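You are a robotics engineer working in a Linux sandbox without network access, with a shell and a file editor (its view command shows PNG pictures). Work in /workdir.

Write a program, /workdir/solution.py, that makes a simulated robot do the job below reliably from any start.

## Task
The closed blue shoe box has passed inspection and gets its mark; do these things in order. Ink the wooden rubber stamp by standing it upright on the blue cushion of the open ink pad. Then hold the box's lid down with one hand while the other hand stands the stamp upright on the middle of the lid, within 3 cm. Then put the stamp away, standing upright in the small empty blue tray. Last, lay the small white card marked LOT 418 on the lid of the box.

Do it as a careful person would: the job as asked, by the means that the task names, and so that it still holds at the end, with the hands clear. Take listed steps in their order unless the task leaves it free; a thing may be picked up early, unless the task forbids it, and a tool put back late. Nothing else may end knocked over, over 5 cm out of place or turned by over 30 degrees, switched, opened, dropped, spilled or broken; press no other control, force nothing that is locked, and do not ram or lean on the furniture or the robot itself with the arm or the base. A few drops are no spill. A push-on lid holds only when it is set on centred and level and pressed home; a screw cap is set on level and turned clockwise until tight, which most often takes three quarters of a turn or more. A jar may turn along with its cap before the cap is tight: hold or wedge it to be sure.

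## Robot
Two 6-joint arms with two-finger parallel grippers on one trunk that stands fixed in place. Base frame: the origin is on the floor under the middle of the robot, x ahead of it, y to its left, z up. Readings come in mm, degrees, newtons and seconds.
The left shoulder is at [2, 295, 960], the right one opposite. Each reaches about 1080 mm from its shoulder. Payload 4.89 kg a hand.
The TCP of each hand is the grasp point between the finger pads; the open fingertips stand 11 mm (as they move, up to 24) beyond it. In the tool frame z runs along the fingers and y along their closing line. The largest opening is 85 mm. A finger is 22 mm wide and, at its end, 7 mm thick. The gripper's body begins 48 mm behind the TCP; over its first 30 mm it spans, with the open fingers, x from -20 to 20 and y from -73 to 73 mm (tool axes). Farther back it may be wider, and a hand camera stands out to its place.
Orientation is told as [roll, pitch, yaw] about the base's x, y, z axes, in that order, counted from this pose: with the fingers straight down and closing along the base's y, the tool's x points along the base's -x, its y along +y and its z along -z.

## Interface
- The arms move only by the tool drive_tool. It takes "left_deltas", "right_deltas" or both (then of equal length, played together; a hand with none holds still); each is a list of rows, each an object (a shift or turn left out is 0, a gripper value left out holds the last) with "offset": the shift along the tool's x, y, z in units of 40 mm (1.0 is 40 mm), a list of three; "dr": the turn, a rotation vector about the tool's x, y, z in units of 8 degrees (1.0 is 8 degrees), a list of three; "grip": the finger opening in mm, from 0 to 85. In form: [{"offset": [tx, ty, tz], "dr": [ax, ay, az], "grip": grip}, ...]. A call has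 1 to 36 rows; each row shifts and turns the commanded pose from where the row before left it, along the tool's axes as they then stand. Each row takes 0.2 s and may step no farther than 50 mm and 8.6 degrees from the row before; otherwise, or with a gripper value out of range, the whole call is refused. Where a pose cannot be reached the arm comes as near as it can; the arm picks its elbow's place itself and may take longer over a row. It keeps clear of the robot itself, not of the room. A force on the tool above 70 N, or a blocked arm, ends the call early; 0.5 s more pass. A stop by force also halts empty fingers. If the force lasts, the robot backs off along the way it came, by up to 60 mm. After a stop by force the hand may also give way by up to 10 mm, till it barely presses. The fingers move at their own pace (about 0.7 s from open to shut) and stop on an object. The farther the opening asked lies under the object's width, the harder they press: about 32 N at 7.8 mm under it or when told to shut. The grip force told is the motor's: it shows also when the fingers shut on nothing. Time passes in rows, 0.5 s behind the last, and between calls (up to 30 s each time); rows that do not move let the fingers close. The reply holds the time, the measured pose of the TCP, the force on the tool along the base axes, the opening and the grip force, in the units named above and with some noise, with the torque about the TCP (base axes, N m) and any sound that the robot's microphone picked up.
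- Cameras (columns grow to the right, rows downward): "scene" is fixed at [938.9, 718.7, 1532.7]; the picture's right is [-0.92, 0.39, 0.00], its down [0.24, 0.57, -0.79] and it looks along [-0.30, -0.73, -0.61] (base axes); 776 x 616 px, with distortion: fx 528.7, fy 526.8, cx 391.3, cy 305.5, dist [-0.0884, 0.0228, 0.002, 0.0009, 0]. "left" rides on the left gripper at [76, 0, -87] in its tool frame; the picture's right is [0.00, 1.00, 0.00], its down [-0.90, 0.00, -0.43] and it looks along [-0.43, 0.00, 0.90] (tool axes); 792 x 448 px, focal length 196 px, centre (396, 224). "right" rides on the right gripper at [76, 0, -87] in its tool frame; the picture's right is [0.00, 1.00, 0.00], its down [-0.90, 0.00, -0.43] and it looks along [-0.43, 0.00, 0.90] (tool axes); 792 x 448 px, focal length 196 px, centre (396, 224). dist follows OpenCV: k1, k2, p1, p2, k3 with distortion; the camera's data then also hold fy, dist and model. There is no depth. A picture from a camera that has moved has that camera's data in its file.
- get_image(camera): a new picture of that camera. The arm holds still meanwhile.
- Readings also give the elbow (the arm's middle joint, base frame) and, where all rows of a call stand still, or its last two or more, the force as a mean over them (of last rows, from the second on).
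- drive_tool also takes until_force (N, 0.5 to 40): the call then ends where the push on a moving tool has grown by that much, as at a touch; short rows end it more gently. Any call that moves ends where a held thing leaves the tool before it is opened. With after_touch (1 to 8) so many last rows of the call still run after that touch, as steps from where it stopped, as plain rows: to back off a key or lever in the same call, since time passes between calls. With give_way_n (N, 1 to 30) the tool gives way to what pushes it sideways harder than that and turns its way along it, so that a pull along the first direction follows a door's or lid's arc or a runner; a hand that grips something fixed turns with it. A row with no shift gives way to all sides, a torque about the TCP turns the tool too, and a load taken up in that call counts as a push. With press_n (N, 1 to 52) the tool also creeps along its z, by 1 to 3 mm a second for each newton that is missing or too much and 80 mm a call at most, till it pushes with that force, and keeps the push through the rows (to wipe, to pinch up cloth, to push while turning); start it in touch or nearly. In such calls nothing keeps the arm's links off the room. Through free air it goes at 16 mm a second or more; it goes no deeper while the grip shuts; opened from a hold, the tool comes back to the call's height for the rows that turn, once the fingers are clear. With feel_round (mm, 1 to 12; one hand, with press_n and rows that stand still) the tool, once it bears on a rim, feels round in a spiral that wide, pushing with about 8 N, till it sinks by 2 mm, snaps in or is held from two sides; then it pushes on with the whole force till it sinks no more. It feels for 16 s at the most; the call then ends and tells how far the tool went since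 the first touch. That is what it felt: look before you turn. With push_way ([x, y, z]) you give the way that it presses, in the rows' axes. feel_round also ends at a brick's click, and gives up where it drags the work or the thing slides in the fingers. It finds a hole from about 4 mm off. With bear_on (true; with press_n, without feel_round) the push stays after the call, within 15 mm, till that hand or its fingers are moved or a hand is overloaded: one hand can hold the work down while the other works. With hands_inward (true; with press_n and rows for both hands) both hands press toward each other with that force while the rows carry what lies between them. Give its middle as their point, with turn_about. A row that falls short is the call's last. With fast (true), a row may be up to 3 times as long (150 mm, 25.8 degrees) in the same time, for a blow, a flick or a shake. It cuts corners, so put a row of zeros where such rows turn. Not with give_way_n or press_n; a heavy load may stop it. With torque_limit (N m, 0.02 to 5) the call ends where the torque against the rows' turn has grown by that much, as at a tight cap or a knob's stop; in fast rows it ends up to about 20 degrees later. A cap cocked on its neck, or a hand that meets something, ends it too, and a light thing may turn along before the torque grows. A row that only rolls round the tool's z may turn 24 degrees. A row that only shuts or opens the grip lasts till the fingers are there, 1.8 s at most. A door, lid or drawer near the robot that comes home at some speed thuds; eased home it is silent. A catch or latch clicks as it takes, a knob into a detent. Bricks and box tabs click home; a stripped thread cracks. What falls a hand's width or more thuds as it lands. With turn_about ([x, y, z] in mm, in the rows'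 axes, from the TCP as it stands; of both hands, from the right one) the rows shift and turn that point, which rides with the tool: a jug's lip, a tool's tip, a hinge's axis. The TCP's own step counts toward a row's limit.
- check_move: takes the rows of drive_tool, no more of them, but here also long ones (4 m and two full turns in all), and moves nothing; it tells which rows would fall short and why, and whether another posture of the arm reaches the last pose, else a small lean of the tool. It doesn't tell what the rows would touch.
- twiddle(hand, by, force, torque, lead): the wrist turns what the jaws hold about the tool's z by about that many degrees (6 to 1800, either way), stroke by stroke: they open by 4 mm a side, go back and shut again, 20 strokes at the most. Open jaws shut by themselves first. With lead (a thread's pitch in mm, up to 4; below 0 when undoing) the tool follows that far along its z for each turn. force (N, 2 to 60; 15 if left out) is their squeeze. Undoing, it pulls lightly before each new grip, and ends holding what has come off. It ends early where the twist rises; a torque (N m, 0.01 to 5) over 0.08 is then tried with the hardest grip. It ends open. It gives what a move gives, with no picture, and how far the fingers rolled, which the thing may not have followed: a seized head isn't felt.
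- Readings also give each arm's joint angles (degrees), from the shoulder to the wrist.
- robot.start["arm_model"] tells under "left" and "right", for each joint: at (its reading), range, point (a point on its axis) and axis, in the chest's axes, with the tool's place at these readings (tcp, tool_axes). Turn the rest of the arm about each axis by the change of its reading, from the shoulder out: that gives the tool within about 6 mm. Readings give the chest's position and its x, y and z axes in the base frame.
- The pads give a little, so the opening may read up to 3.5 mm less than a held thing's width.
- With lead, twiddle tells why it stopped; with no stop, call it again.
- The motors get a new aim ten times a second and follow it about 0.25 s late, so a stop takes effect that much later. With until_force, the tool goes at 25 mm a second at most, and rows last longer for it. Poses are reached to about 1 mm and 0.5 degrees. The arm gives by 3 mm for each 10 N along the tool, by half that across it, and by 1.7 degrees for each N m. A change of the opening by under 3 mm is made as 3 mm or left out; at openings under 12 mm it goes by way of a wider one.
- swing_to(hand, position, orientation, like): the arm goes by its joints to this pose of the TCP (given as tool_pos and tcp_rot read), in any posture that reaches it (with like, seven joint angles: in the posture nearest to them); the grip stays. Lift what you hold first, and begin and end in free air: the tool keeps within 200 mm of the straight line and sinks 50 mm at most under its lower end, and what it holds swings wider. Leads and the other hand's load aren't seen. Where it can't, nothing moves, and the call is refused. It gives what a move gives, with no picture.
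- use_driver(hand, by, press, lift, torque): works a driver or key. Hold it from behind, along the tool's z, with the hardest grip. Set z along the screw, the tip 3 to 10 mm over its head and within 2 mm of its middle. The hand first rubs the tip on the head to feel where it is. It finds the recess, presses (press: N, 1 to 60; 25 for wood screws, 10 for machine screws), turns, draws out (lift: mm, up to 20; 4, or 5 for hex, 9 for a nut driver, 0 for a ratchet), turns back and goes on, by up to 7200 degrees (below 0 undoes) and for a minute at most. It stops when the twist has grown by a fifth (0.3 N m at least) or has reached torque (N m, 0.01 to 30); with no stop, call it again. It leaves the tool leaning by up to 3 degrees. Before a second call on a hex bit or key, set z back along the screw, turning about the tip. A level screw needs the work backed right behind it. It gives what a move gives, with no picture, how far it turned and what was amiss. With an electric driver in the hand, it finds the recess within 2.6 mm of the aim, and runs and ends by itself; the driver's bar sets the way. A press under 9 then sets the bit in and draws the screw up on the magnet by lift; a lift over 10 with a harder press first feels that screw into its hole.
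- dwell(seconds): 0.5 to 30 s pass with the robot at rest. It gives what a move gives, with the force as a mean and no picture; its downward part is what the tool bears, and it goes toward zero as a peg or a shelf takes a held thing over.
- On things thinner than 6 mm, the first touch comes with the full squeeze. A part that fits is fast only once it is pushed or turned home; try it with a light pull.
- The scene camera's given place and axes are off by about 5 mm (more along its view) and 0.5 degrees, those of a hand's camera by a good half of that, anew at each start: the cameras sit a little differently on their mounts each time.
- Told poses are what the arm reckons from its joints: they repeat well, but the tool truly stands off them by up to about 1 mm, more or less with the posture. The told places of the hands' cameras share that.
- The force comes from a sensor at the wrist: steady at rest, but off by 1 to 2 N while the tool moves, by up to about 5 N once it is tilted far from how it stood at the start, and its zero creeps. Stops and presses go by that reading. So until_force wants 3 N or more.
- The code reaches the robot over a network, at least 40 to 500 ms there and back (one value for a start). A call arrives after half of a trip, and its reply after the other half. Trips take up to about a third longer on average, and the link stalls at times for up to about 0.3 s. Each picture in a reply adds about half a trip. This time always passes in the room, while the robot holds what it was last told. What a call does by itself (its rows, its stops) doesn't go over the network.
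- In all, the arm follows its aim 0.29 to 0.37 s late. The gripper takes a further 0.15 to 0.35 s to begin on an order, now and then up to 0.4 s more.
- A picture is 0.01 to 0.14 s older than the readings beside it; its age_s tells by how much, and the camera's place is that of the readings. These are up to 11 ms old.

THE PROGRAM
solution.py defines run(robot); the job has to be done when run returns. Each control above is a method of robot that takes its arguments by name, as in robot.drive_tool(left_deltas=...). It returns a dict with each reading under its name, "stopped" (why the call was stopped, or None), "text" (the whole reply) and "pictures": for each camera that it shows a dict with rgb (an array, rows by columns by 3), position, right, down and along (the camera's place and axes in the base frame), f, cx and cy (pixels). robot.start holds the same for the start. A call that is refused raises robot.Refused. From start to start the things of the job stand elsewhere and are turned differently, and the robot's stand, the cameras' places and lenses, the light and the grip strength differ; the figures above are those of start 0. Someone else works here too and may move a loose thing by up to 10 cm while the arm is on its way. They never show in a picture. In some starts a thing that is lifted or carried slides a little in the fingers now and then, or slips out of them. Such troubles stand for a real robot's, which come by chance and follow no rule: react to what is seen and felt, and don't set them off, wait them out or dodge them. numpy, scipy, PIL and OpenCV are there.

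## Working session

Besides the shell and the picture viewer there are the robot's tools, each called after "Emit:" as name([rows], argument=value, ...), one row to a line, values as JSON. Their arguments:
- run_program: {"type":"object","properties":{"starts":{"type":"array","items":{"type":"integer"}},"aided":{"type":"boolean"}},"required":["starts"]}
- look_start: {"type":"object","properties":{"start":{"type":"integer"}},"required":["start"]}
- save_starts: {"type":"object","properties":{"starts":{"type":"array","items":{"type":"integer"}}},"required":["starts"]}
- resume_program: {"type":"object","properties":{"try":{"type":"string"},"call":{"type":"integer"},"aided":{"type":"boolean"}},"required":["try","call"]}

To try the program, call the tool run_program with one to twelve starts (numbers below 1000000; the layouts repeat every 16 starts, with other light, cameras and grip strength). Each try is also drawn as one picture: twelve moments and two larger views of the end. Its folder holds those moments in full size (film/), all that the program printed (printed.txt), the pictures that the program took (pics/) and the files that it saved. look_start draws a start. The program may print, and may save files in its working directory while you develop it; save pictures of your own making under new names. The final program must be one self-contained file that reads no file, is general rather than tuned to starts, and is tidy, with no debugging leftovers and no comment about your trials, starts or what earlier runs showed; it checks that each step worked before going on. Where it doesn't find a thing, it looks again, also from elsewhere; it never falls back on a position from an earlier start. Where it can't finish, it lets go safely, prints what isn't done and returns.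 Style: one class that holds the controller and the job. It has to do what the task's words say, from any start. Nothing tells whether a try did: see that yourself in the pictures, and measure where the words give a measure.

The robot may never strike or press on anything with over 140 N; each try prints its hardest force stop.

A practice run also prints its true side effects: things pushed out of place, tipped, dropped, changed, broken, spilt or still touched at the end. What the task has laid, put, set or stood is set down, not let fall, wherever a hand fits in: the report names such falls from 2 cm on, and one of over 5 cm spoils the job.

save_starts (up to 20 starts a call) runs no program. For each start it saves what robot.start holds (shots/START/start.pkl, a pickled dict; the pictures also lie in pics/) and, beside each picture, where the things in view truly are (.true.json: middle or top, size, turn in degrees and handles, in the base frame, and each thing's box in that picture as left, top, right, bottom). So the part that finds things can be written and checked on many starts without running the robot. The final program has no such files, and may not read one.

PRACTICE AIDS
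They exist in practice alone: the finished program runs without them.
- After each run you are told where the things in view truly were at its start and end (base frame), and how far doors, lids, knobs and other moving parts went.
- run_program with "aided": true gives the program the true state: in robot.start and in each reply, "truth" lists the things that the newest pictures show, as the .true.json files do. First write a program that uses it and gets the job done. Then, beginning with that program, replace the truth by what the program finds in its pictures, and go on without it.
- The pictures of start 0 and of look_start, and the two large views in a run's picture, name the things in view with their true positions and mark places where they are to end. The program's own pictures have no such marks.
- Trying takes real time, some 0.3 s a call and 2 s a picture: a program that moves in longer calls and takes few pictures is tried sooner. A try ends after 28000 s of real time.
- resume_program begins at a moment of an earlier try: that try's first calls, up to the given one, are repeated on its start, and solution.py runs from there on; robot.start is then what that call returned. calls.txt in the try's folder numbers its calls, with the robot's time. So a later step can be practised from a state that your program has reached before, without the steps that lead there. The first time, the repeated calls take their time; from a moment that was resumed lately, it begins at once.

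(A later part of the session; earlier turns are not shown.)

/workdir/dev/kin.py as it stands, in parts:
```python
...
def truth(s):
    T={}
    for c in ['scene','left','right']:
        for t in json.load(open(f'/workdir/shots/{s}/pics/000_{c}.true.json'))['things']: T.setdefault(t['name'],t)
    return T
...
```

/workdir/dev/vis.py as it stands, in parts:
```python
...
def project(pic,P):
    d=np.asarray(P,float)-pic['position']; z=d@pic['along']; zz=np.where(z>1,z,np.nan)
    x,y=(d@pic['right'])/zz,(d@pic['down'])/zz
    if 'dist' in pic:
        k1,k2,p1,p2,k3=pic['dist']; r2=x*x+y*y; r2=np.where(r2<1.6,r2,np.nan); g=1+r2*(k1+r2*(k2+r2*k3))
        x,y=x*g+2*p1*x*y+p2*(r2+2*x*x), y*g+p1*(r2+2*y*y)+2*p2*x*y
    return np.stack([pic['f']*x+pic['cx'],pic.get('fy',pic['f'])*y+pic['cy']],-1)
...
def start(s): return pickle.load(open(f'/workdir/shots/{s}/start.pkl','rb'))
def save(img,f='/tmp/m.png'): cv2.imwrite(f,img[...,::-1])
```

Emit:
run_program(starts=[0], aided=true)

```text
start 0: the program ran to its end; ended at 72 s after 45 calls; force stops 0; side effects: shoe box was pushed out of place; picture: runs/003_start0/film.png
truly, at the start (base frame, mm): rubber stamp middle [894.0, 282.0, 899.0], turned 0.0 degrees; ink pad top [962.0, 57.0, 874.0], turned 36.0 degrees; box lid middle [755.0, -243.0, 972.0], turned 98.0 degrees; sachet tray top [709.0, 269.0, 863.0], turned -161.0 degrees; inspection card middle [702.0, -4.0, 860.0], turned -93.0 degrees
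truly, at the end (base frame, mm): rubber stamp middle [894.0, 282.0, 899.0], turned 0.0 degrees; ink pad top [962.0, 57.0, 874.0], turned 36.0 degrees; box lid middle [806.0, -313.0, 972.0], turned 107.0 degrees; sachet tray top [709.0, 269.0, 863.0], turned -161.0 degrees; inspection card middle [718.0, -253.0, 990.0], turned -99.0 degrees; sachet tray middle [709.0, 269.0, 875.0], turned -71.0 degrees; shoe box middle [806.0, -313.0, 923.0], turned 107.0 degrees; ink pad middle [941.0, 86.0, 868.0], turned 36.0 degrees; sponge middle [1070.0, -170.0, 876.0]; nail brush middle [1090.0, -320.0, 877.0], turned -100.0 degrees
truly, parts that move: left bench cupboard door turns from 0 (shut) to 108 (open) degrees: 0 at the start, 0 to 0 on the way, 0 at the end; spray bottle trigger turns from 0 (shut) to 20 (open) degrees: -0 at the start, -0 to -0 on the way, -0 at the end
1.0], 'size': [105.0, 74.0, 1.0], 'yaw': -93.0, 'tilt': 0, 'foot_top_z': [1021.0, 1022.0]}
right t 43.6 p [ 658.3 -266.8 1021.4] err [ 0.5 -0.5 -0.6] [ 0.  -0.1  0.3] F [-1.0, -1.9, 2.9] open 0.3 23.8 q [ -2.5   8.1 123.5  41.7 -79.2 -90. ]
right t 45.1 p [ 618.  -265.5 1012. ] err [0.2 0.8 0. ] [ 0.  -0.1 -0.2] F [-1.1, -3.1, 3.1] open 0.3 23.3 q [ -2.2   4.2 129.8  44.1 -80.  -90. ]
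   card {'name': 'inspection card', 'centre': [668.0, -259.0, 1012.0], 'size': [105.0, 74.0, 1.0], 'yaw': -96.0, 'tilt': 0, 'foot_top_z': [1011.0, 1012.0]}
right t 48.0 p [ 617.8 -266.4  992. ] err [-0.  -0.1  0. ] [ 0.  -0.1 -0.2] F [-0.5, -2.7, 2.5] open 0.3 24.0 q [ -2.4   6.7 131.2  47.9 -79.8 -90. ]
   card {'name': 'inspection card', 'centre': [667.0, -260.0, 991.0], 'size': [105.0, 74.0, 1.0], 'yaw': -96.0, 'tilt': 0, 'foot_top_z': [991.0, 992.0]}
grip 30 30.0 0.1 [-0.7, -2.5, 2.6] [617.8, -266.5, 992.0] None
   card {'name': 'inspection card', 'centre': [667.0, -259.0, 990.0], 'size': [105.0, 74.0, 1.0], 'yaw': -95.0, 'tilt': 1, 'foot_top_z': [989.0, 991.0]}
right t 53.1 p [ 548.2 -276.   992.4] err [-0.3  0.   0.4] [ 0.2  0.4 -0.2] F [-0.2, -2.4, 2.5] open 30.0 0.0 q [ -5.4  -3.5 141.3  47.4 -76.8 -89.8]
   card {'name': 'inspection card', 'centre': [667.0, -259.0, 990.0], 'size': [105.0, 74.0, 1.0], 'yaw': -95.0, 'tilt': 1, 'foot_top_z': [989.0, 991.0]}
right t 56.1 p [ 518.4 -279.  1172.4] err [-0.4  1.2  0.4] [-0.5  0.3 -0.2] F [-1.2, -2.8, 2.9] open 30.0 0.0 q [ -7.  -25.2 125.6   9.9 -75.2 -90.5]
swing q [ 2.5 18.9 60.8 79.7 90.   2.5]
None 61.0 [ 677.7 -258.8 1189.9] [ 2.5 19.  60.7 79.7 90.1  2.5]
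right t 62.9 p [ 675.8 -258.5 1030.6] err [-1.2  0.5  0.6] [-0.1 -0.   0.1] F [-0.7, -0.1, 1.1] open 0.0 25.7 q [  2.6  19.4  83.7 103.   90.1   2.5]
STOP stopped in row 7 (right hand): the force on the tool changed by as much as was asked; the commanded pose now lies on the row's line, as far along as the tool got
right t 65.2 p [ 677.  -258.9 1014.9] err [0.  0.1 9.9] [-0.1 -0.   0.1] F [-0.3, -0.2, 0.9] open 0.0 22.2 q [  2.5  20.   85.2 105.1  90.1   2.4]
t: 69.3
left_tool_pos: [720.5, 199.6, 1080.3]
left_tcp_rot: [0.0, 20.0, 149.7]
left_wrist_force: [0. [-1.3, -0.9, 4.1]
right t 70.8 p [ 764.7 -247.8 1112.2] err [-0.4  0.2 -2. ] [-0.2 -0.1  0.2] F [0.4, 0.3, -0.4] open 0.0 26.1 q [ 3.2 31.5 53.8 85.4 90.2  2.9]
   card {'name': 'inspection card', 'centre': [718.0, -253.0, 990.0], 'size': [105.0, 74.0, 1.0], 'yaw': -99.0, 'tilt': 0, 'foot_top_z': [989.0, 991.0]}
```

```bash
cd /workdir/runs/003_start0; grep -v -E '^(right_|chest)' printed.txt | sed "s/'name': 'inspection card', //; s/'size': \[105.0, 74.0, 1.0\], //" | cut -c1-220 | head -42; python3 -c "
import pickle,glob
for f in sorted(glob.glob('p*.pkl')):
    d=pickle.load(open(f,'rb')); print(f,d['st']['t'],d['truth']['box lid']['centre'],d['truth']['box lid']['yaw'])"
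```

```text
goal q [ 23.2  39.8  55.2  95.   90.  143.2]
left t 4.0 p [ 707.6   -4.3 1010.2] err [-0.4 -0.3  0.2] [ 0.  -0.   0.1] F [0.4, 0.7, 0.2] open 0.0 26.2 q [ 23.2  39.9  55.2  95.   90.  143.4]
left t 5.7 p [708.6  -4.3 900.6] err [ 0.6 -0.3  0.6] [-0.1 -0.1 -0. ] F [0.2, 0.4, -0.4] open 0.0 25.3 q [ 23.2  43.4  65.4 108.9  90.  143.3]
STOP stopped in row 8 (left hand): the force on the tool changed by as much as was asked; the commanded pose now lies on the row's line, as far along as the tool got
left t 8.1 p [708.2  -3.3 885.2] err [ 0.2  0.7 10.2] [-0.2 -0.1  0.1] F [-0.4, 0.5, 1.0] open 0.0 25.9 q [ 23.1  44.   66.8 111.   89.8 143.2]
t: 11.8
left_tool_pos: [656.1, -3.7, 884.3]
left_tcp_rot: [0.0, -0.1, 120.0]
left_wrist_force: [1.2, 0.8, 4.1]
left_ft_torque: [-0.05, 0.03, 0.04]
left_opening: 0.0
left_finger_force: 22.5
left_joint angles: [24.9, 38.5, 0.0, 76.6, 115.0, 90.0, 144.9]
left_elbow: [296.8, 301.9, 1293.1]
   card {'centre': [653.0, -5.0, 860.0], 'yaw': -94.0, 'tilt': 0, 'foot_top_z': [860.0, 861.0]}
left t 13.8 p [656.3  -3.6 982.1] err [ 0.2  0.1 -2.2] [0.1 0.2 0. ] F [-0.3, 0.3, -0.3] open 0.0 26.0 q [ 24.9  34.1  68.8 102.7  90.  144.9]
   card {'centre': [653.0, -5.0, 860.0], 'yaw': -94.0, 'tilt': 0, 'foot_top_z': [860.0, 861.0]}
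goal q [  4.3  16.9  86.4 121.5  81.5 155.7]
left t 16.4 p [ 719.9  200.1 1080.6] err [-0.1  0.1  0.6] [-0.2  0.  -0.3] F [-0.1, -0.1, 0.1] open 85.1 0.0 q [  4.2  16.9  86.4 121.4  81.1 155.3]
swing q [  38.2    9.8  113.7   33.6 -118.2  -90. ]
None 22.0 [ 529.   -25.4 1062.1] [  38.2    9.8  113.8   33.7 -118.1  -90.2]
right t 24.7 p [528.5 -26.  862. ] err [-0.7 -0.1  0. ] [-0.1 -0.  -0.1] F [-1.8, -2.1, 3.2] open 29.7 0.0 q [  38.3   33.1  121.7   64.8 -118.4  -90.1]
STOP stopped in row 9 (right hand): the force on the tool changed by as much as was asked; the commanded pose now lies on the row's line, as far along as the tool got
right t 29.4 p [604.4 -13.1 861.4] err [-3.6 -1.1 -0.6] [-0.1  0.1 -0.1] F [-2.5, -2.5, 3.5] open 29.7 0.0 q [  33.7   37.2  112.    59.  -113.9  -90.1]
grip 0 0.3 24.1 [-1.3, -2.7, 2.7] [604.0, -12.2, 861.7] None
   card {'centre': [653.0, -4.0, 861.0], 'yaw': -94.0, 'tilt': 0, 'foot_top_z': [860.0, 861.0]}
right t 36.0 p [619.  -12.3 886.9] err [ 1.  -0.3 -0.1] [-0.2  0.3 -0. ] F [-1.4, -1.9, 2.9] open 0.3 24.2 q [  32.7   34.8  110.1   54.5 -112.7  -90. ]
right t 38.7 p [ 667.3  -11.7 1022. ] err [-0.7  0.3  0. ] [ 0.1 -0.1 -0. ] F [-1.1, -2.6, 2.3] open 0.3 24.2 q [  29.8   25.1   99.7   34.9 -109.9  -90. ]
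   card {'centre': [717.0, -3.0, 1021.0], 'yaw': -93.0, 'tilt': 0, 'foot_top_z': [1021.0, 1022.0]}
right t 43.6 p [ 658.3 -266.8 1021.4] err [ 0.5 -0.5 -0.6] [ 0.  -0.1  0.3] F [-1.0, -1.9, 2.9] open 0.3 23.8 q [ -2.5   8.1 123.5  41.7 -79.2 -90. ]
right t 45.1 p [ 618.  -265.5 1012. ] err [0.2 0.8 0. ] [ 0.  -0.1 -0.2] F [-1.1, -3.1, 3.1] open 0.3 23.3 q [ -2.2   4.2 129.8  44.1 -80.  -90. ]
   card {'centre': [668.0, -259.0, 1012.0], 'yaw': -96.0, 'tilt': 0, 'foot_top_z': [1011.0, 1012.0]}
right t 48.0 p [ 617.8 -266.4  992. ] err [-0.  -0.1  0. ] [ 0.  -0.1 -0.2] F [-0.5, -2.7, 2.5] open 0.3 24.0 q [ -2.4   6.7 131.2  47.9 -79.8 -90. ]
   card {'centre': [667.0, -260.0, 991.0], 'yaw': -96.0, 'tilt': 0, 'foot_top_z': [991.0, 992.0]}
grip 30 30.0 0.1 [-0.7, -2.5, 2.6] [617.8, -266.5, 992.0] None
   card {'centre': [667.0, -259.0, 990.0], 'yaw': -95.0, 'tilt': 1, 'foot_top_z': [989.0, 991.0]}
right t 53.1 p [ 548.2 -276.   992.4] err [-0.3  0.   0.4] [ 0.2  0.4 -0.2] F [-0.2, -2.4, 2.5] open 30.0 0.0 q [ -5.4  -3.5 141.3  47.4 -76.8 -89.8]
   card {'centre': [667.0, -259.0, 990.0], 'yaw': -95.0, 'tilt': 1, 'foot_top_z': [989.0, 991.0]}
right t 56.1 p [ 518.4 -279.  1172.4] err [-0.4  1.2  0.4] [-0.5  0.3 -0.2] F [-1.2, -2.8, 2.9] open 30.0 0.0 q [ -7.  -25.2 125.6   9.9 -75.2 -90.5]
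swing q [ 2.5 18.9 60.8 79.7 90.   2.5]
None 61.0 [ 677.7 -258.8 1189.9] [ 2.5 19.  60.7 79.7 90.1  2.5]
right t 62.9 p [ 675.8 -258.5 1030.6] err [-1.2  0.5  0.6] [-0.1 -0.   0.1] F [-0.7, -0.1, 1.1] open 0.0 25.7 q [  2.6  19.4  83.7 103.   90.1   2.5]
p00_scene.pkl 11.8 [755.0, -247.0, 972.0] 98.0
p01_scene.pkl 13.8 [755.0, -247.0, 972.0] 98.0
p02_left.pkl 16.4 [755.0, -247.0, 972.0] 98.0
p03_scene.pkl 22.0 [755.0, -247.0, 972.0] 98.0
p04_right.pkl 24.7 [755.0, -247.0, 972.0] 98.0
p05_right.pkl 29.4 [755.0, -247.0, 972.0] 98.0
p06_left.pkl 29.4 [755.0, -247.0, 972.0] 98.0
p07_scene.pkl 32.9 [755.0, -247.0, 972.0] 98.0
p08_right.pkl 32.9 [755.0, -247.0, 972.0] 98.0
p09_left.pkl 32.9 [755.0, -247.0, 972.0] 98.0
p10_scene.pkl 38.7 [755.0, -247.0, 972.0] 98.0
p11_right.pkl 38.7 [755.0, -247.0, 972.0] 98.0
p12_left.pkl 38.7 [755.0, -247.0, 972.0] 98.0
p13_scene.pkl 45.1 [791.0, -314.0, 972.0] 108.0
p14_right.pkl 45.1 [791.0, -314.0, 972.0] 108.0
p15_scene.pkl 48.0 [791.0, -314.0, 972.0] 108.0
p16_scene.pkl 50.7 [791.0, -314.0, 972.0] 108.0
p17_scene.pkl 53.1 [791.0, -314.0, 972.0] 108.0
p18_right.pkl 53.1 [791.0, -314.0, 972.0] 108.0
p19_right.pkl 56.1 [791.0, -314.0, 972.0] 108.0
p20_scene.pkl 70.8 [806.0, -313.0, 972.0] 107.0
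p21_right.pkl 70.8 [806.0, -313.0, 972.0] 107.0
```

View /workdir/runs/003_start0/film.png

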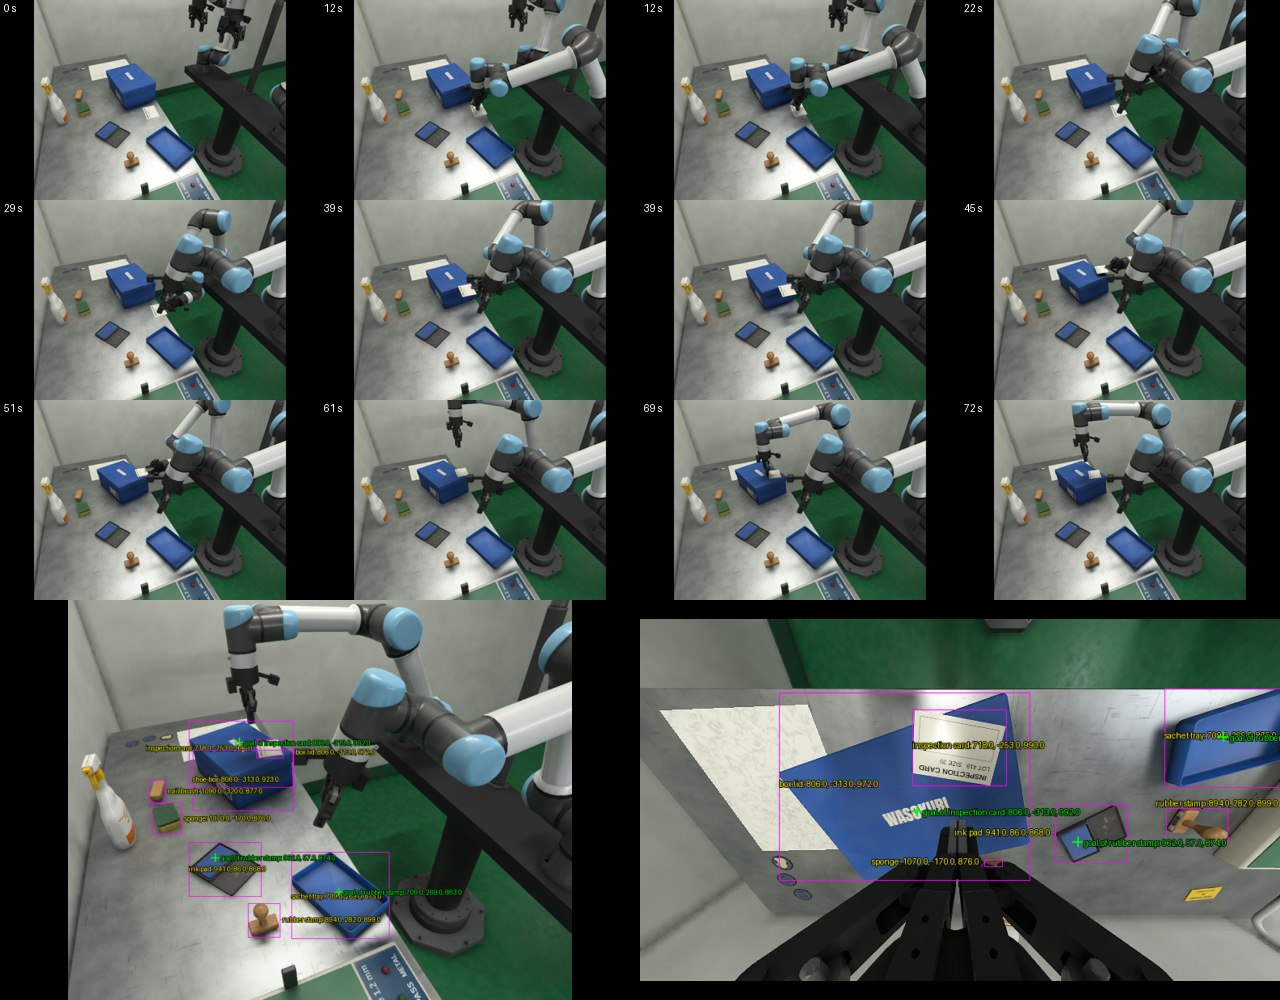

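```bash
cd /workdir/dev; cat > shape.py <<'E'
from vis import *
from base import *
def hand_spheres(w):
    tip=24-13*(w/85)**2; half=w/2
    S=[]
    for sx in (-1,1):
        for sy in (-1,1):
            S+=[(6*sx,sy*(half+3),tip-5,5.5),(5*sx,sy*(half+5),tip-18,8),(8*sx,sy*(half+21),tip-38,12),(6*sx,sy*(44+.27*w),-45-.15*w,11),(6*sx,sy*(53+.1*w),-65-.24*w,13)]
    S+=[(0,-22,-75,29),(0,22,-75,29),(0,0,-110,44),(0,0,-150,42),(0,0,-195,42),(82,-12,-97,21),(82,12,-97,21),(55,0,-118,14),(-52,0,-100,32)]
    return np.array(S,float)
def arm_spheres(hand,q):
    q=np.radians(q); h=-q[0]
    f=np.array([np.cos(h),np.sin(h),0]); n=np.array([-np.sin(h),np.cos(h),0])
    E=B+A2*(np.sin(q[1])*f+np.cos(q[1])*Z); J=E+A3*(np.sin(q[1]+q[2])*f+np.cos(q[1]+q[2])*Z)
    ph=q[3]-q[1]-q[2]; a=np.cos(ph)*f+np.sin(ph)*Z; t=np.sin(ph)*f-np.cos(ph)*Z
    z=np.sin(q[4])*t-np.cos(q[4])*n; K=J-D4*n; W=K+D5*a
    out=[]
    for p,r,rad,k in [(B-138*n,E-138*n,58,8),(E-170*n,E,62,4),(E-7*n,J-7*n,44,9),(J+15*n,K,43,4),(K-25*a,W,43,4),(W-25*z,W+30*z,43,2)]:
        out+=[np.append((p+(r-p)*u)*(M if hand=='right' else 1),rad) for u in np.linspace(0,1,k)]
    return np.array(out)
def overlay(d,hands,scale=1):
    pic=d['pic']; st=d['st']; im=cv2.resize(np.uint8(255*(pic['rgb']/255.)**.55),None,fx=scale,fy=scale,interpolation=cv2.INTER_CUBIC); cs=[]
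    for h in hands:
        p=np.array(st[h+'_tool_pos']); R=Rot.from_euler('xyz',st[h+'_tcp_rot'],degrees=True).as_matrix()@R0
        S=hand_spheres(st[h+'_opening']); S[:,:3]=S[:,:3]@R.T+p; q=st[h+'_joint angles']
        S=np.vstack([S,arm_spheres(h,np.array(q[:2]+q[3:]))])
        m=np.zeros(im.shape[:2],np.uint8)
        for s in S:
            d_=s[:3]-pic['position']; dist=np.linalg.norm(d_); e=d_/dist
            if dist<s[3]*1.1: continue
            a=np.cross(e,[.1,.2,1]); a/=np.linalg.norm(a); b=np.cross(e,a); t=np.linspace(0,6.28,24)[:,None]
            uv=project(pic,s[:3]+s[3]/np.sqrt(1-(s[3]/dist)**2)*(np.cos(t)*a+np.sin(t)*b))
            if np.isfinite(uv).all() and abs(uv).max()<5000: cv2.fillPoly(m,[np.int32(uv*scale)],1)
        cv2.drawContours(im,cv2.findContours(m,cv2.RETR_LIST,cv2.CHAIN_APPROX_NONE)[0],-1,(255,0,0),1)
        cs.append(project(pic,p-R[:,2]*90)*scale)
    return im,cs[0]
if __name__=='__main__':
    L=lambda r,n: pickle.load(open(f'/workdir/runs/{r}/{n}.pkl','rb'))
    ims=[]
    for d,h,sc in [(L('003_start0','p09_left'),'right',2),(L('003_start0','p12_left'),'right',1.5),(L('003_start0','p20_scene'),'right',2.5),(L('003_start0','p00_scene'),'left',2),(L('002_start0','p01_scene'),'left',2),(L('003_start0','p20_scene'),'left',1.5)]:
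        im,c=overlay(d,[h],sc); im=cv2.copyMakeBorder(im,500,500,500,500,0); c=np.int32(c)+500
        ims.append(im[c[1]-280:c[1]+200,c[0]-240:c[0]+260])
    save(np.vstack([np.hstack(ims[:3]),np.hstack(ims[3:])]))
E
python3 shape.py
```

```text
(no output)
```

View /tmp/m.png

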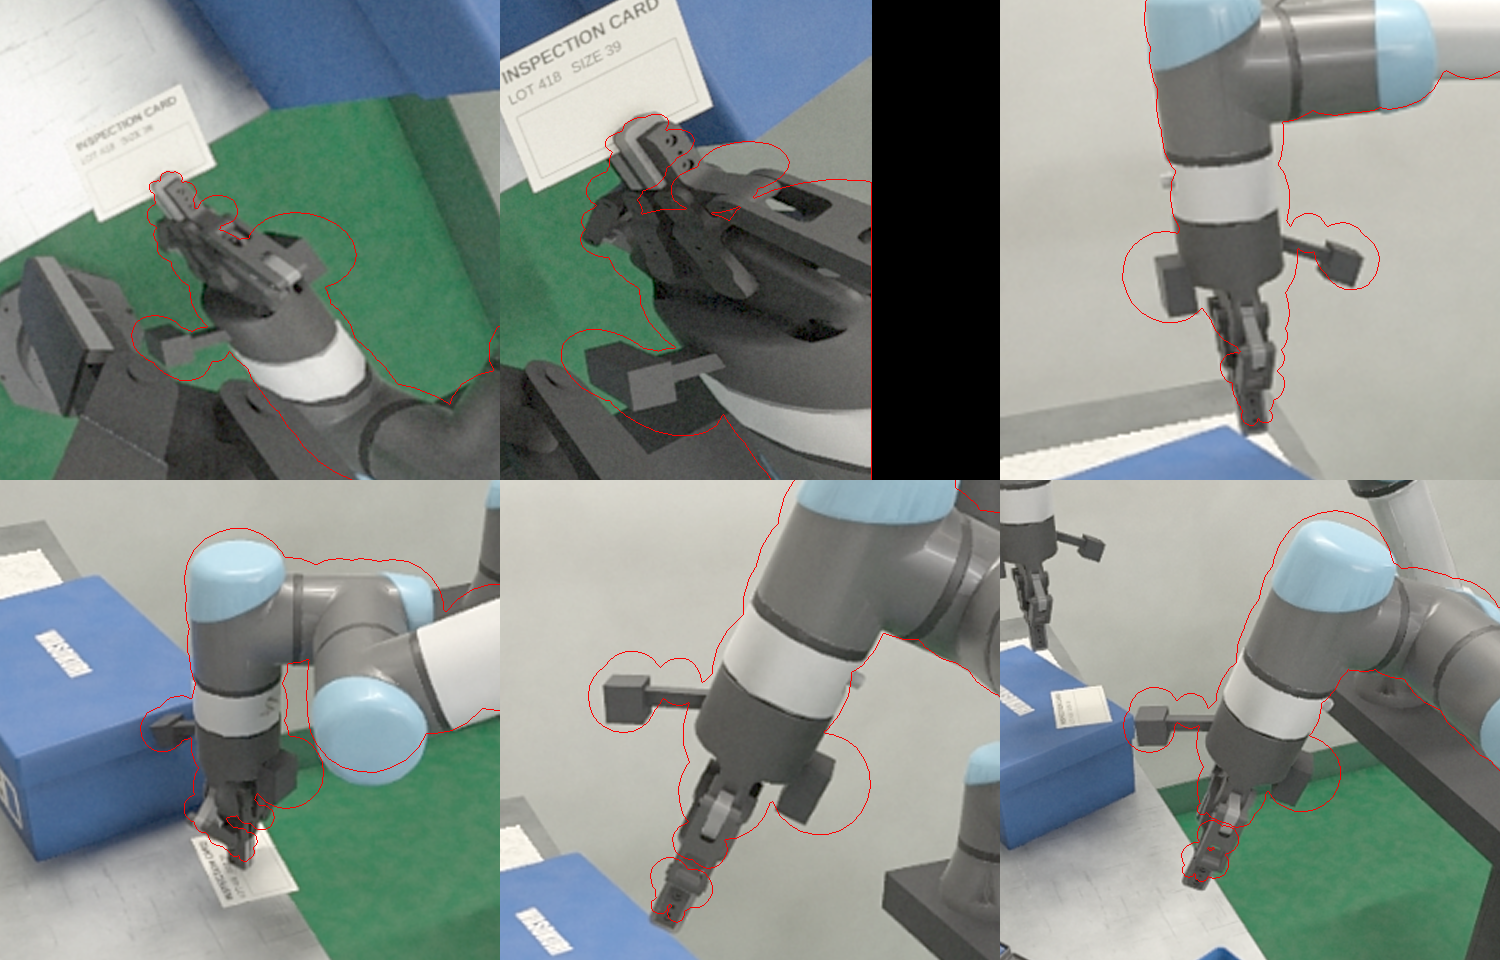

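```bash
cd /workdir/dev; python3 -c "
from vis import *
from kin import truth
ims=[]
def crop(pic,c,r,n=260):
    u=project(pic,c); k=pic['f']*r/((np.array(c)-pic['position'])@pic['along']); s=n/2/k
    A=np.array([[s,0,n/2-s*u[0]],[0,s,n/2-s*u[1]]]); im=cv2.warpAffine(pic['rgb'],A,(n,n),flags=cv2.INTER_CUBIC)
    return im,lambda P:(project(pic,P)-u)*s+n/2
def boxpts(c,yaw,l,w,z0,z1):
    a=np.radians(yaw); R=np.array([[np.cos(a),-np.sin(a)],[np.sin(a),np.cos(a)]])
    q=np.array([[1,1],[1,-1],[-1,-1],[-1,1]])*[l/2,w/2]@R.T+c[:2]
    return [np.c_[q,np.full(4,z)] for z in (z0,z1)]
for name,r in (('rubber stamp',55),('ink pad',110),('sachet tray',130)):
  row=[]
  for s in (0,4,2,13,8,5):
    T=truth(s)[name]; pic=start(s)['pictures']['scene']; c=np.array(T.get('centre',T.get('top')))
    im,pr=crop(pic,c,r)
    P={'rubber stamp':boxpts(c,0,62,32,860,882),'ink pad':boxpts(c,T['yaw'],96,58,874,874),'sachet tray':boxpts(c,T['yaw'],128,198,860,890)}[name]
    if s in (2,13,8):
        for p in P: cv2.polylines(im,[np.int32(pr(p))],True,(255,0,0),1)
    row.append(im)
  ims.append(np.hstack(row))
save(np.vstack(ims))
"
```

```text
(no output)
```

View /tmp/m.png

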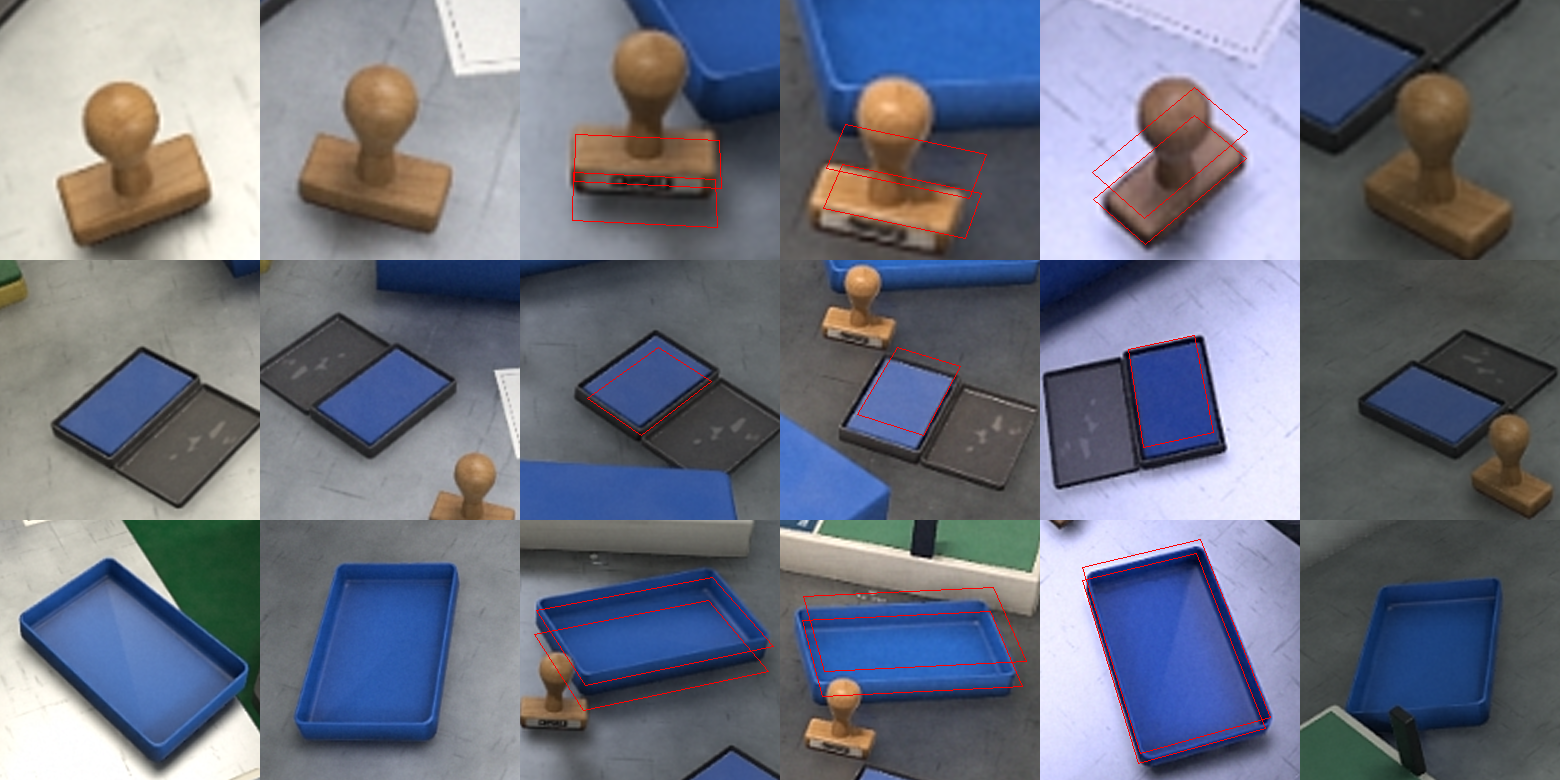

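```bash
cd /workdir; df -h . | tail -1; du -sh runs; cat > dev/main.py <<'E'
"""Ink the stamp, stamp the shoe box, put the stamp away and lay the card on the lid.

Lengths are in mm, angles in degrees, forces in N. A pose is a 4 x 4 matrix in the base frame;
the pose of a thing is that of the middle of its underside.
"""
from itertools import product
from types import SimpleNamespace

import cv2
import numpy as np
from scipy.ndimage import map_coordinates
from scipy.optimize import minimize
from scipy.spatial.distance import cdist
from scipy.spatial.transform import Rotation

HANDS = ("left", "right")
OTHER = {"left": "right", "right": "left"}
SIDE = {"left": 1.0, "right": -1.0}
UP = np.array([0.0, 0.0, 1.0])
FINGERS_DOWN = np.diag([-1.0, 1.0, -1.0])
CAMERA = np.array([76.0, 0.0, -87.0])       # a hand camera's place in its tool frame
FREE_RAY = np.array([-0.22, 0.0, 0.975])    # its line of sight just past the fingertips
TIP = 24.0                                  # shut fingertips beyond the TCP

COUNTER = 860.0
BOX = (309.0, 219.0, 130.0)
TRAY = (128.0, 198.0, 30.0)
CUSHION = (100.0, 62.0, 14.0)
CARD = (105.0, 74.0, 1.0)
PLATE = (240.0, 330.0, 52.0)                # the green top of the needle detector
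BLOCK = (62.0, 30.0, 22.0)                  # the foot of the stamp
KNOB = np.array([0.0, 0.0, 62.0])
KNOB_RADIUS = 16.0
STANDING_HEIGHT = {"pad": CUSHION[2], "box": BOX[2], "tray": 3.0, "counter": 0.0}

MARGIN = 14.0                               # kept between a travelling arm and the things
ARM_GAP = 20.0                              # kept between the two arms on top of that
KNOB_OPENING = 62.0
TRIES = 8


def frame(place=(0.0, 0.0, 0.0), axes=np.eye(3)):
    pose = np.eye(4)
    pose[:3, :3], pose[:3, 3] = axes, place
    return pose


def turned(axis, degrees, place=(0.0, 0.0, 0.0)):
    return frame(place, Rotation.from_euler(axis, degrees, degrees=True).as_matrix())


def aimed(heading, lean, roll):
    """Tool leaning from straight down toward a heading; roll 0 has the camera underneath."""
    return turned("ZYZ", [heading, 180.0 - lean, roll])


def moved(pose, shift):
    return frame(shift) @ pose


def apply(pose, points):
    return np.asarray(points) @ pose[:3, :3].T + pose[:3, 3]


def local(pose, points):
    return (np.asarray(points) - pose[:3, 3]) @ pose[:3, :3]


def apart(one, two):
    """Distance and angle between two poses."""
    cosine = (np.trace(one[:3, :3].T @ two[:3, :3]) - 1.0) / 2.0
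    return np.linalg.norm(one[:3, 3] - two[:3, 3]), np.degrees(np.arccos(np.clip(cosine, -1, 1)))


def between(one, two, share):
    turn = Rotation.from_matrix(one[:3, :3].T @ two[:3, :3]).as_rotvec()
    return frame(one[:3, 3] + share * (two[:3, 3] - one[:3, 3]),
                 one[:3, :3] @ Rotation.from_rotvec(share * turn).as_matrix())


def yaw_of(pose):
    return np.degrees(np.arctan2(pose[1, 0], pose[0, 0]))


def outline(size, height, per_side=6):
    """Points round a level rectangle, side by side."""
    corners = np.array([[1, 1], [-1, 1], [-1, -1], [1, -1], [1, 1]]) * size[:2] / 2.0
    flat = np.vstack([np.linspace(a, b, per_side, endpoint=False)
                      for a, b in zip(corners, corners[1:])])
    return np.column_stack([flat, np.full(len(flat), height)])


def ring(radius, height):
    angles = np.linspace(0.0, 2.0 * np.pi, 12, endpoint=False)
    return np.column_stack([radius * np.cos(angles), radius * np.sin(angles), np.full(12, height)])


# What is looked for: its colour, and its shape as convex clouds of points.
LOOKS = {
    "box": ("blue", [np.vstack([outline((301, 211), 0), outline(BOX, 94), outline(BOX, BOX[2])])]),
    "tray": ("blue", [np.vstack([outline(TRAY, 0), outline(TRAY, TRAY[2])])]),
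    "pad": ("blue", [outline(CUSHION, CUSHION[2])]),
    "detector": ("green", [outline(PLATE, PLATE[2])]),
    "stamp": ("wood", [
        np.vstack([outline(BLOCK, 3, 2), outline(BLOCK, BLOCK[2], 2)]),
        np.vstack([ring(8, BLOCK[2]), ring(7, 42)]),
        np.vstack([ring(7, 38)] + [ring(KNOB_RADIUS * np.cos(a), KNOB[2] + KNOB_RADIUS * np.sin(a))
                                   for a in np.radians([-30, 0, 25, 50, 75])])]),
}
# The ways in which the stamp can rest on a level top: upright, on a side, on an end.
STAMP_RESTS = (frame(), turned("x", 90, (0, 39, 15.5)), turned("y", 108, (-39, 0, 35)))
STAMP_BALLS = np.array([(x, 0, 12, 15) for x in (-20, 0, 20)] + [(0, 0, 36, 9), (*KNOB, KNOB_RADIUS)])
CARD_BALLS = np.column_stack([outline(CARD, 0.5, 3), np.full(12, 0.5)])


class StampJob:
    """Controller of both arms, and the job that they do."""

    def __init__(self, robot):
        self.robot = robot
        self.readings = dict(robot.start)
        self.things = {}                        # name: pose, for all that has been found
        self.counter = None                     # on the counter's front edge, x pointing inward
        self.load = dict.fromkeys(HANDS)        # name and pose in the tool frame of what is held
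        self.holder = None                      # the hand that is pressing on the lid
        self.read_arm_model()

    # ------------------------------------------------------------------ the job

    def run(self):
        steps = [("inking the stamp", lambda: self.stand_stamp("pad")),
                 ("stamping the lid", lambda: self.stand_stamp("box")),
                 ("putting the stamp away", lambda: self.stand_stamp("tray")),
                 ("laying the card on the lid", self.lay_card)]
        while steps and self.persist(*steps[0]):
            print("done:", steps.pop(0)[0])
        for hand in HANDS:
            self.persist(f"clearing the {hand} hand", lambda: self.clear_away(hand), tries=2)
        if steps:
            print("not done:", ", ".join(name for name, _ in steps))

    def persist(self, name, step, tries=TRIES):
        """Repeat a step until it goes through. Each step starts from what is seen and felt."""
        for _ in range(tries):
            try:
                step()
                return True
            except (RuntimeError, self.robot.Refused) as trouble:
                print(f"{name}: {trouble}")
        return False

    def clear_away(self, hand):
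        self.empty_hands()
        self.release_lid()
        self.park(hand)

    def empty_hands(self):
        """Set down whatever an unfinished move has left in a hand."""
        for hand in HANDS:
            if self.holds(hand, "stamp"):
                self.carry_stamp(hand, "counter")
            elif self.holds(hand, "card"):
                self.put_card_down(hand, "counter")

    # ------------------------------------------------------------------ the stamp

    def stand_stamp(self, station):
        """Stand the stamp on a station, by way of another one where one grip won't reach."""
        self.empty_hands()
        for _ in range(4):
            self.survey("box", "tray", "pad", "stamp")
            if station != "box" and self.station_of_stamp() != "box":
                self.release_lid()
            hand, grip, target = self.plan_transfer(station)
            self.transfer(hand, grip, target)
            if target == station:
                return
        raise RuntimeError("the stamp does not get within reach of its place")

    def plan_transfer(self, station):
        """Choose the hand, its grip on the knob and the station to go to next."""
        here = self.station_of_stamp()
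        for target in (station, "pad", "counter"):
            if target != station and target == here == "pad":
                continue
            plans = [(*plan, hand) for hand in HANDS if hand != self.holder
                     for plan in [self.best_grip(hand, target)] if plan]
            if plans:
                _, grip, hand = min(plans, key=lambda plan: plan[0])
                return hand, grip, target
        self.release_lid()
        self.things.pop("stamp")
        raise RuntimeError("no grip on the stamp is in reach")

    def best_grip(self, hand, target):
        """The cheapest free grip from which the stamp can be stood on the target, and its cost."""
        stamp = self.things["stamp"]
        grips = np.array([self.knob_grip(aimed(*angles)) for angles
                          in product(range(-180, 180, 10), range(10, 60, 5), (0, 180))])
        joints = self.solve(hand, grips, 1)
        costs = (self.strain(joints) + self.strain(self.solve(hand, frame(25 * UP) @ grips, 1))
                 + 60.0 * np.hypot(grips[:, 0, 2], grips[:, 1, 2]) + 25.0 * (grips[:, 2, 0] < 0)
                 + 0.05 * np.abs(joints - self.joints(hand)).sum(axis=1))
        best = None
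        for index in self.cheapest(costs):
            grip, start = grips[index], joints[index]
            if best and costs[index] >= best[0]:
                break
            reach_in = [grip, grip @ frame(-35 * UP), grip @ frame(-70 * UP)]
            if self.gap(hand, reach_in, KNOB_OPENING, ("stamp", "other arm" * (not self.holder))) < 3:
                continue
            if self.ball_gap(self.hand_balls(grip, 2 * KNOB_RADIUS), stamp, STAMP_BALLS[:3]) < 2:
                continue
            limit = best[0] - costs[index] if best else np.inf
            placing = self.best_placing(hand, np.linalg.inv(grip) @ stamp, start, target, limit)
            if placing:
                best = costs[index] + placing[0], grip
        return best

    def knob_grip(self, attitude):
        """Tool pose with the knob between the pads and the fingertips off the ground."""
        knob = apply(self.things["stamp"], KNOB)
        axis = attitude[:3, 2]
        lowest = knob[2] + 22.0 * axis[2] - 11.0 * abs(attitude[2, 0])
        short = max(0.0, self.ground(knob) + 4.0 - lowest)
        return moved(attitude, knob + short * axis / axis[2])

    def stamp_places(self, target):
        """Upright poses that the stamp may take on a target, with a cost for each."""
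        if target == "counter":
            spots = self.free_spots(50.0)
        else:
            slack = {"pad": (0,), "box": (0, 8, 14), "tray": (0, 15)}[target]
            spots = [(moved(self.things[target], (-off * np.cos(a), -off * np.sin(a), 0)), 2.0 * off)
                     for off in slack for a in np.radians((-40, 0, 40) if off else (0,))]
        yaws = [(yaw, abs(skew)) for skew in (0, -6, 6) for yaw in (skew, 180 + skew)]
        if target != "pad":
            yaws = [(yaw, 0.0) for yaw in range(0, 360, 8)]
        turns = np.array([turned("z", yaw, STANDING_HEIGHT[target] * UP) for yaw, _ in yaws])
        return (np.concatenate([spot @ turns for spot, _ in spots]),
                np.concatenate([cost + np.array([skew for _, skew in yaws]) for _, cost in spots]))

    def best_placing(self, hand, in_hand, joints_before, target, limit=np.inf):
        """The cheapest free tool pose that stands the held stamp on the target, and its cost."""
        key = (target, *(pose.tobytes() for pose in self.things.values()))
        if getattr(self, "places_key", None) != key:
            self.places_key, self.places = key, self.stamp_places(target)
        places, costs = self.places
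        tools = places @ np.linalg.inv(in_hand)
        lift = frame(self.hover_height(target) * UP)
        joints = self.solve(hand, lift @ tools, 1)
        roll = np.abs(joints[:, 5] - joints_before[5])
        costs = (costs + self.strain(joints) + self.strain(self.solve(hand, tools, 1))
                 + np.where(roll < 185, 0.1 * roll, np.inf))
        for index in self.cheapest(costs)[:12]:
            if costs[index] >= limit:
                break
            tool = tools[index]
            if self.gap(hand, [tool, lift @ tool, tool @ frame(-70 * UP)], KNOB_OPENING,
                        ("stamp", "other arm" * (not self.holder))) > 8:
                return costs[index], tool
        return None

    @staticmethod
    def hover_height(target):
        return TRAY[2] + 14.0 if target == "tray" else 24.0

    def transfer(self, hand, grip, target):
        if self.holder is None:
            self.park(OTHER[hand])
        self.pick_stamp(hand, grip, target)
        if target != "box":
            self.release_lid()
        self.carry_stamp(hand, target)

    def pick_stamp(self, hand, grip, target):
        """Close in on the knob by sight, grip it and lift the stamp."""
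        planned = self.things["stamp"]
        self.travel(hand, grip @ frame(-70 * UP), KNOB_OPENING)
        for stand_off in (70.0, 0.0):
            self.confirm(hand, "stamp", planned, 25.0 if stand_off else 6.0)
            if stand_off:
                planned = self.things["stamp"]
                grip = self.knob_grip(frame(axes=grip[:3, :3]))
                if target == "box" and self.holder is None:
                    self.hold_lid(OTHER[hand], grip)
                    self.confirm(hand, "stamp", planned, 6.0)
                self.glide(hand, grip @ frame(-40 * UP))
                self.glide(hand, grip, step=12)
        self.set_fingers(hand, 0)
        if abs(self.opening(hand) - 2 * KNOB_RADIUS) > 6:
            self.let_go(hand)
            self.things.pop("stamp")
            raise RuntimeError("the fingers did not close on the knob")
        self.load[hand] = "stamp", np.linalg.inv(self.pose(hand)) @ self.things.pop("stamp")
        self.glide(hand, self.raised(hand, self.pose(hand), 25.0), step=10)

    def carry_stamp(self, hand, target):
        """Stand the held stamp on the target, press it, let it go and see that it stands."""
        for _ in range(3):
            self.survey("box", "tray", "pad")
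            station = self.things.get(target)
            placing = self.best_placing(hand, self.load[hand][1], self.joints(hand), target)
            if placing is None:
                raise RuntimeError(f"the {target} is out of reach in this grip")
            self.travel(hand, moved(placing[1], self.hover_height(target) * UP))
            if not self.unmoved(hand, target, station):
                continue
            self.touch_down(hand, placing[1], 16.0)
            if self.unmoved(hand, target, station):
                break
            self.glide(hand, moved(placing[1], self.hover_height(target) * UP), step=10)
        else:
            raise RuntimeError(f"the {target} does not stay where it was seen")
        if target in ("pad", "box"):
            self.press(hand, 6.0, [self.pose(hand)] * 5)
            self.glide(hand, moved(self.pose(hand), 1.5 * UP))
        standing = self.pose(hand) @ self.load[hand][1]
        ground = COUNTER + STANDING_HEIGHT[target]
        self.things["stamp"] = turned("z", yaw_of(standing), (*standing[:2, 3], ground))
        self.let_go(hand)
        self.look(hand)
        self.survey("stamp")
        if self.station_of_stamp() != target and target != "counter":
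            raise RuntimeError(f"the stamp is not standing on the {target}")
        if target == "box" and not self.lid_is_held():
            self.release_lid()
            raise RuntimeError("the lid was not held down")

    def let_go(self, hand):
        self.load[hand] = None
        self.set_fingers(hand, KNOB_OPENING)
        self.glide(hand, self.pose(hand) @ frame(-70 * UP), step=15)

    def station_of_stamp(self):
        """The station on which the stamp stands properly, if any."""
        stamp = self.things["stamp"]
        if stamp[2, 2] < np.cos(np.radians(10)):
            return None
        foot = apply(stamp, outline(BLOCK, 0, 1))
        for name, size in (("pad", np.add(CUSHION, 3)), ("tray", TRAY)):
            if np.all(np.abs(local(self.things[name], foot))[:, :2] < np.divide(size[:2], 2)):
                return name
        return "box" if np.hypot(*local(self.things["box"], stamp[:3, 3])[:2]) < 24 else None

    # ------------------------------------------------------------------ holding the lid

    def hold_lid(self, hand, grip):
        """Press on the lid with shut fingers, out of the way of the hand that will stamp."""
        stamper = OTHER[hand]
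        in_hand = np.linalg.inv(grip) @ self.things["stamp"]
        placing = self.best_placing(stamper, in_hand, self.joints(stamper), "box")
        if placing is None:
            raise RuntimeError("the lid is out of reach in this grip")
        stamping = [between(moved(grip, 160 * UP), moved(placing[1], 25 * UP), share)
                    for share in (0.0, 0.5, 0.75, 1.0)] + [placing[1], grip]
        joints = self.solve(stamper, np.array(stamping), 1)
        keep_off = np.vstack([self.balls(stamper, pose, q, KNOB_OPENING)
                              for pose, q in zip(stamping, joints) if np.isfinite(q).all()])
        box = self.things["box"]
        spots = apply(box, outline(np.subtract(BOX, 64), BOX[2], 4))
        tools, costs = self.fingertip_poses(hand, spots, range(0, 55, 10))
        choices = []
        for index in self.cheapest(costs)[:600]:
            tool = tools[index]
            balls = self.balls(hand, tool, self.solve(hand, tool, 1), 0.0)
            room = self.ball_gap(balls, frame(), keep_off)
            if room > ARM_GAP + MARGIN:
                choices.append((costs[index] - 0.5 * min(room, 90.0), index))
        for _, index in sorted(choices):
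            tool = tools[index]
            if self.gap(hand, [moved(tool, 15 * UP), moved(tool, 50 * UP)], 0.0) > 8:
                break
        else:
            raise RuntimeError("no place for the hand on the lid")
        self.travel(hand, moved(tool, 50 * UP), 0.0)
        self.confirm(hand, "box", box, 10.0)
        self.touch_down(hand, tool, 8.0)
        self.free_force = self.force(hand)
        self.holder = hand
        self.press(hand, 8.0, [self.pose(hand)] * 6, bear_on=True)
        if not self.lid_is_held():
            self.release_lid()
            raise RuntimeError("the hand does not bear on the lid")

    def lid_is_held(self):
        if self.holder is None:
            return False
        self.note(self.robot.dwell(seconds=0.6))
        return self.force(self.holder)[2] - self.free_force[2] > 3.0

    def release_lid(self):
        hand, self.holder = self.holder, None
        if hand:
            self.glide(hand, moved(self.pose(hand), 50 * UP), step=15)
            self.park(hand)

    def fingertip_poses(self, hand, spots, leans):
        """Tool poses with the shut fingertips on any of the spots, and their costs."""
        attitudes = [aimed(*angles) for angles in product(range(-180, 180, 15), leans, (0, 180))
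                     if angles[1] or angles[2]]
        tools = np.array([moved(tool, spot - apply(tool, (-11 * np.sign(round(tool[2, 0], 3)), 0, TIP)))
                          for spot in spots for tool in attitudes])
        joints = self.solve(hand, frame(50 * UP) @ tools, 1)
        return tools, (self.strain(joints) + self.strain(self.solve(hand, tools, 1))
                       + 60.0 * np.hypot(tools[:, 0, 2], tools[:, 1, 2])
                       + 0.05 * np.abs(joints - self.joints(hand)).sum(axis=1))

    # ------------------------------------------------------------------ the card

    def lay_card(self):
        self.empty_hands()
        self.release_lid()
        for _ in range(5):
            self.survey("box", "tray", "pad")
            self.find_card()
            if self.card_is_on_lid():
                return
            pinch = self.plan_pinch(self.things["card"])
            if pinch is None:
                self.slide_card()
            else:
                self.pinch_card("right", pinch)
                self.put_card_down("right", "box")
        raise RuntimeError("the card is not on the lid yet")

    def card_is_on_lid(self):
        corners = local(self.things["box"], apply(self.things["card"], outline(CARD, 0, 1)))
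        return corners[:, 2].min() > BOX[2] - 5 and np.all(np.abs(corners[:, :2]) < np.divide(BOX[:2], 2))

    def overhang(self, card):
        """How far the card sticks out over the counter's edge, in line with its middle."""
        outward = np.abs(self.counter[:3, 0] @ card[:3, :2]) + 1e-6
        return np.min(np.divide(CARD[:2], 2) / outward) - local(self.counter, card[:3, 3])[0]

    def plan_pinch(self, card):
        """A free pose of the level right hand with its pads above and below the overhang."""
        if card[2, 3] > COUNTER + 5 or self.overhang(card) < 19:
            return None
        along = local(self.counter, card[:3, 3])[1]
        tools = np.array([self.counter @ frame((-3 - 11 * abs(np.sin(np.radians(heading))), along, 1.5))
                          @ aimed(heading, 90, roll) @ frame(-TIP * UP)
                          for heading, roll in product(range(-10, 35, 5), (90, -90))])
        costs = (self.strain(self.solve("right", tools, -1)) + 60.0 * np.abs(tools[:, :3, 2] @ self.counter[:3, 1])
                 + 10.0 * (tools[:, 1, 0] < 0))
        for index in self.cheapest(costs):
            tool = tools[index]
            way = [tool @ frame(-70 * UP), tool, moved(tool, 30 * UP), moved(tool, 90 * UP)]
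            if self.gap("right", way, 30.0, ("counter", "other arm"), -1) > 10:
                return tool
        return None

    def plan_slide(self):
        """Hand, tool pose on the card, and the next shift that brings the card over the edge."""
        card = self.things["card"]
        depth, along, _ = local(self.counter, card[:3, 3])
        goal_depth = np.clip(self.overhang(card) + depth - 34.0, 13.0, 24.0)
        spot = card[:3, 3] + 7.0 * self.counter[:3, 0] + CARD[2] * UP
        poses = {hand: self.fingertip_poses(hand, [spot], range(0, 45, 10)) for hand in HANDS}
        sideways = sorted(range(-300, 301, 20), key=abs)
        ends = [self.counter[:3, :3] @ (goal_depth - depth, side, 0) for side in sideways]
        ends = [end for end in ends if self.plan_pinch(moved(card, end)) is not None]
        ways = [[end] for end in ends] + [[(end @ self.counter[:3, 1]) * self.counter[:3, 1], end] for end in ends]
        rim = np.column_stack([outline(CARD, 5.0), np.zeros(24)])
        for spare, way, hand in product((8.0, -3.0), ways, HANDS):
            stops = [np.zeros(3), *way]
            shifts = np.vstack([np.linspace(a, b, 7)[1:] for a, b in zip(stops, stops[1:])])
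            swept = np.vstack([self.placed(moved(card, shift), rim) for shift in shifts])
            now = self.room_gap(self.placed(card, rim), ("counter",))
            if self.room_gap(swept, ("counter",)) < min(spare, now - 1):
                continue
            tools, costs = poses[hand]
            for index in self.cheapest(costs)[:60]:
                tool = tools[index]
                path = [moved(tool, shift) for shift in (0 * UP, 50 * UP, *shifts[1::2], way[-1] + 50 * UP)]
                if self.gap(hand, path, 0.0, ("counter", "other arm")) > 10:
                    return hand, tool, way[0]
        raise RuntimeError("no free way for the card to the counter's edge")

    def slide_card(self):
        """Draw the card over the counter's edge with one hand while the other one watches."""
        hand, tool, shift = self.plan_slide()
        card, watcher = self.things["card"], OTHER[hand]
        way = [tool, moved(tool, shift), moved(tool, 50 * UP)]
        keep_off = np.vstack([self.balls(hand, pose, self.solve(hand, pose, 1), 0.0) for pose in way])
        self.park(watcher)
        self.travel(hand, moved(tool, 50 * UP), 0.0)
        self.find_card([watcher], keep_off)
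        if apart(card, self.things["card"])[0] > 12:
            return
        self.touch_down(hand, tool, 6.0)
        self.find_card([watcher], keep_off)
        drift = self.things["card"][:3, 3] - card[:3, 3]
        if np.linalg.norm(drift) < 12:
            start = self.pose(hand)
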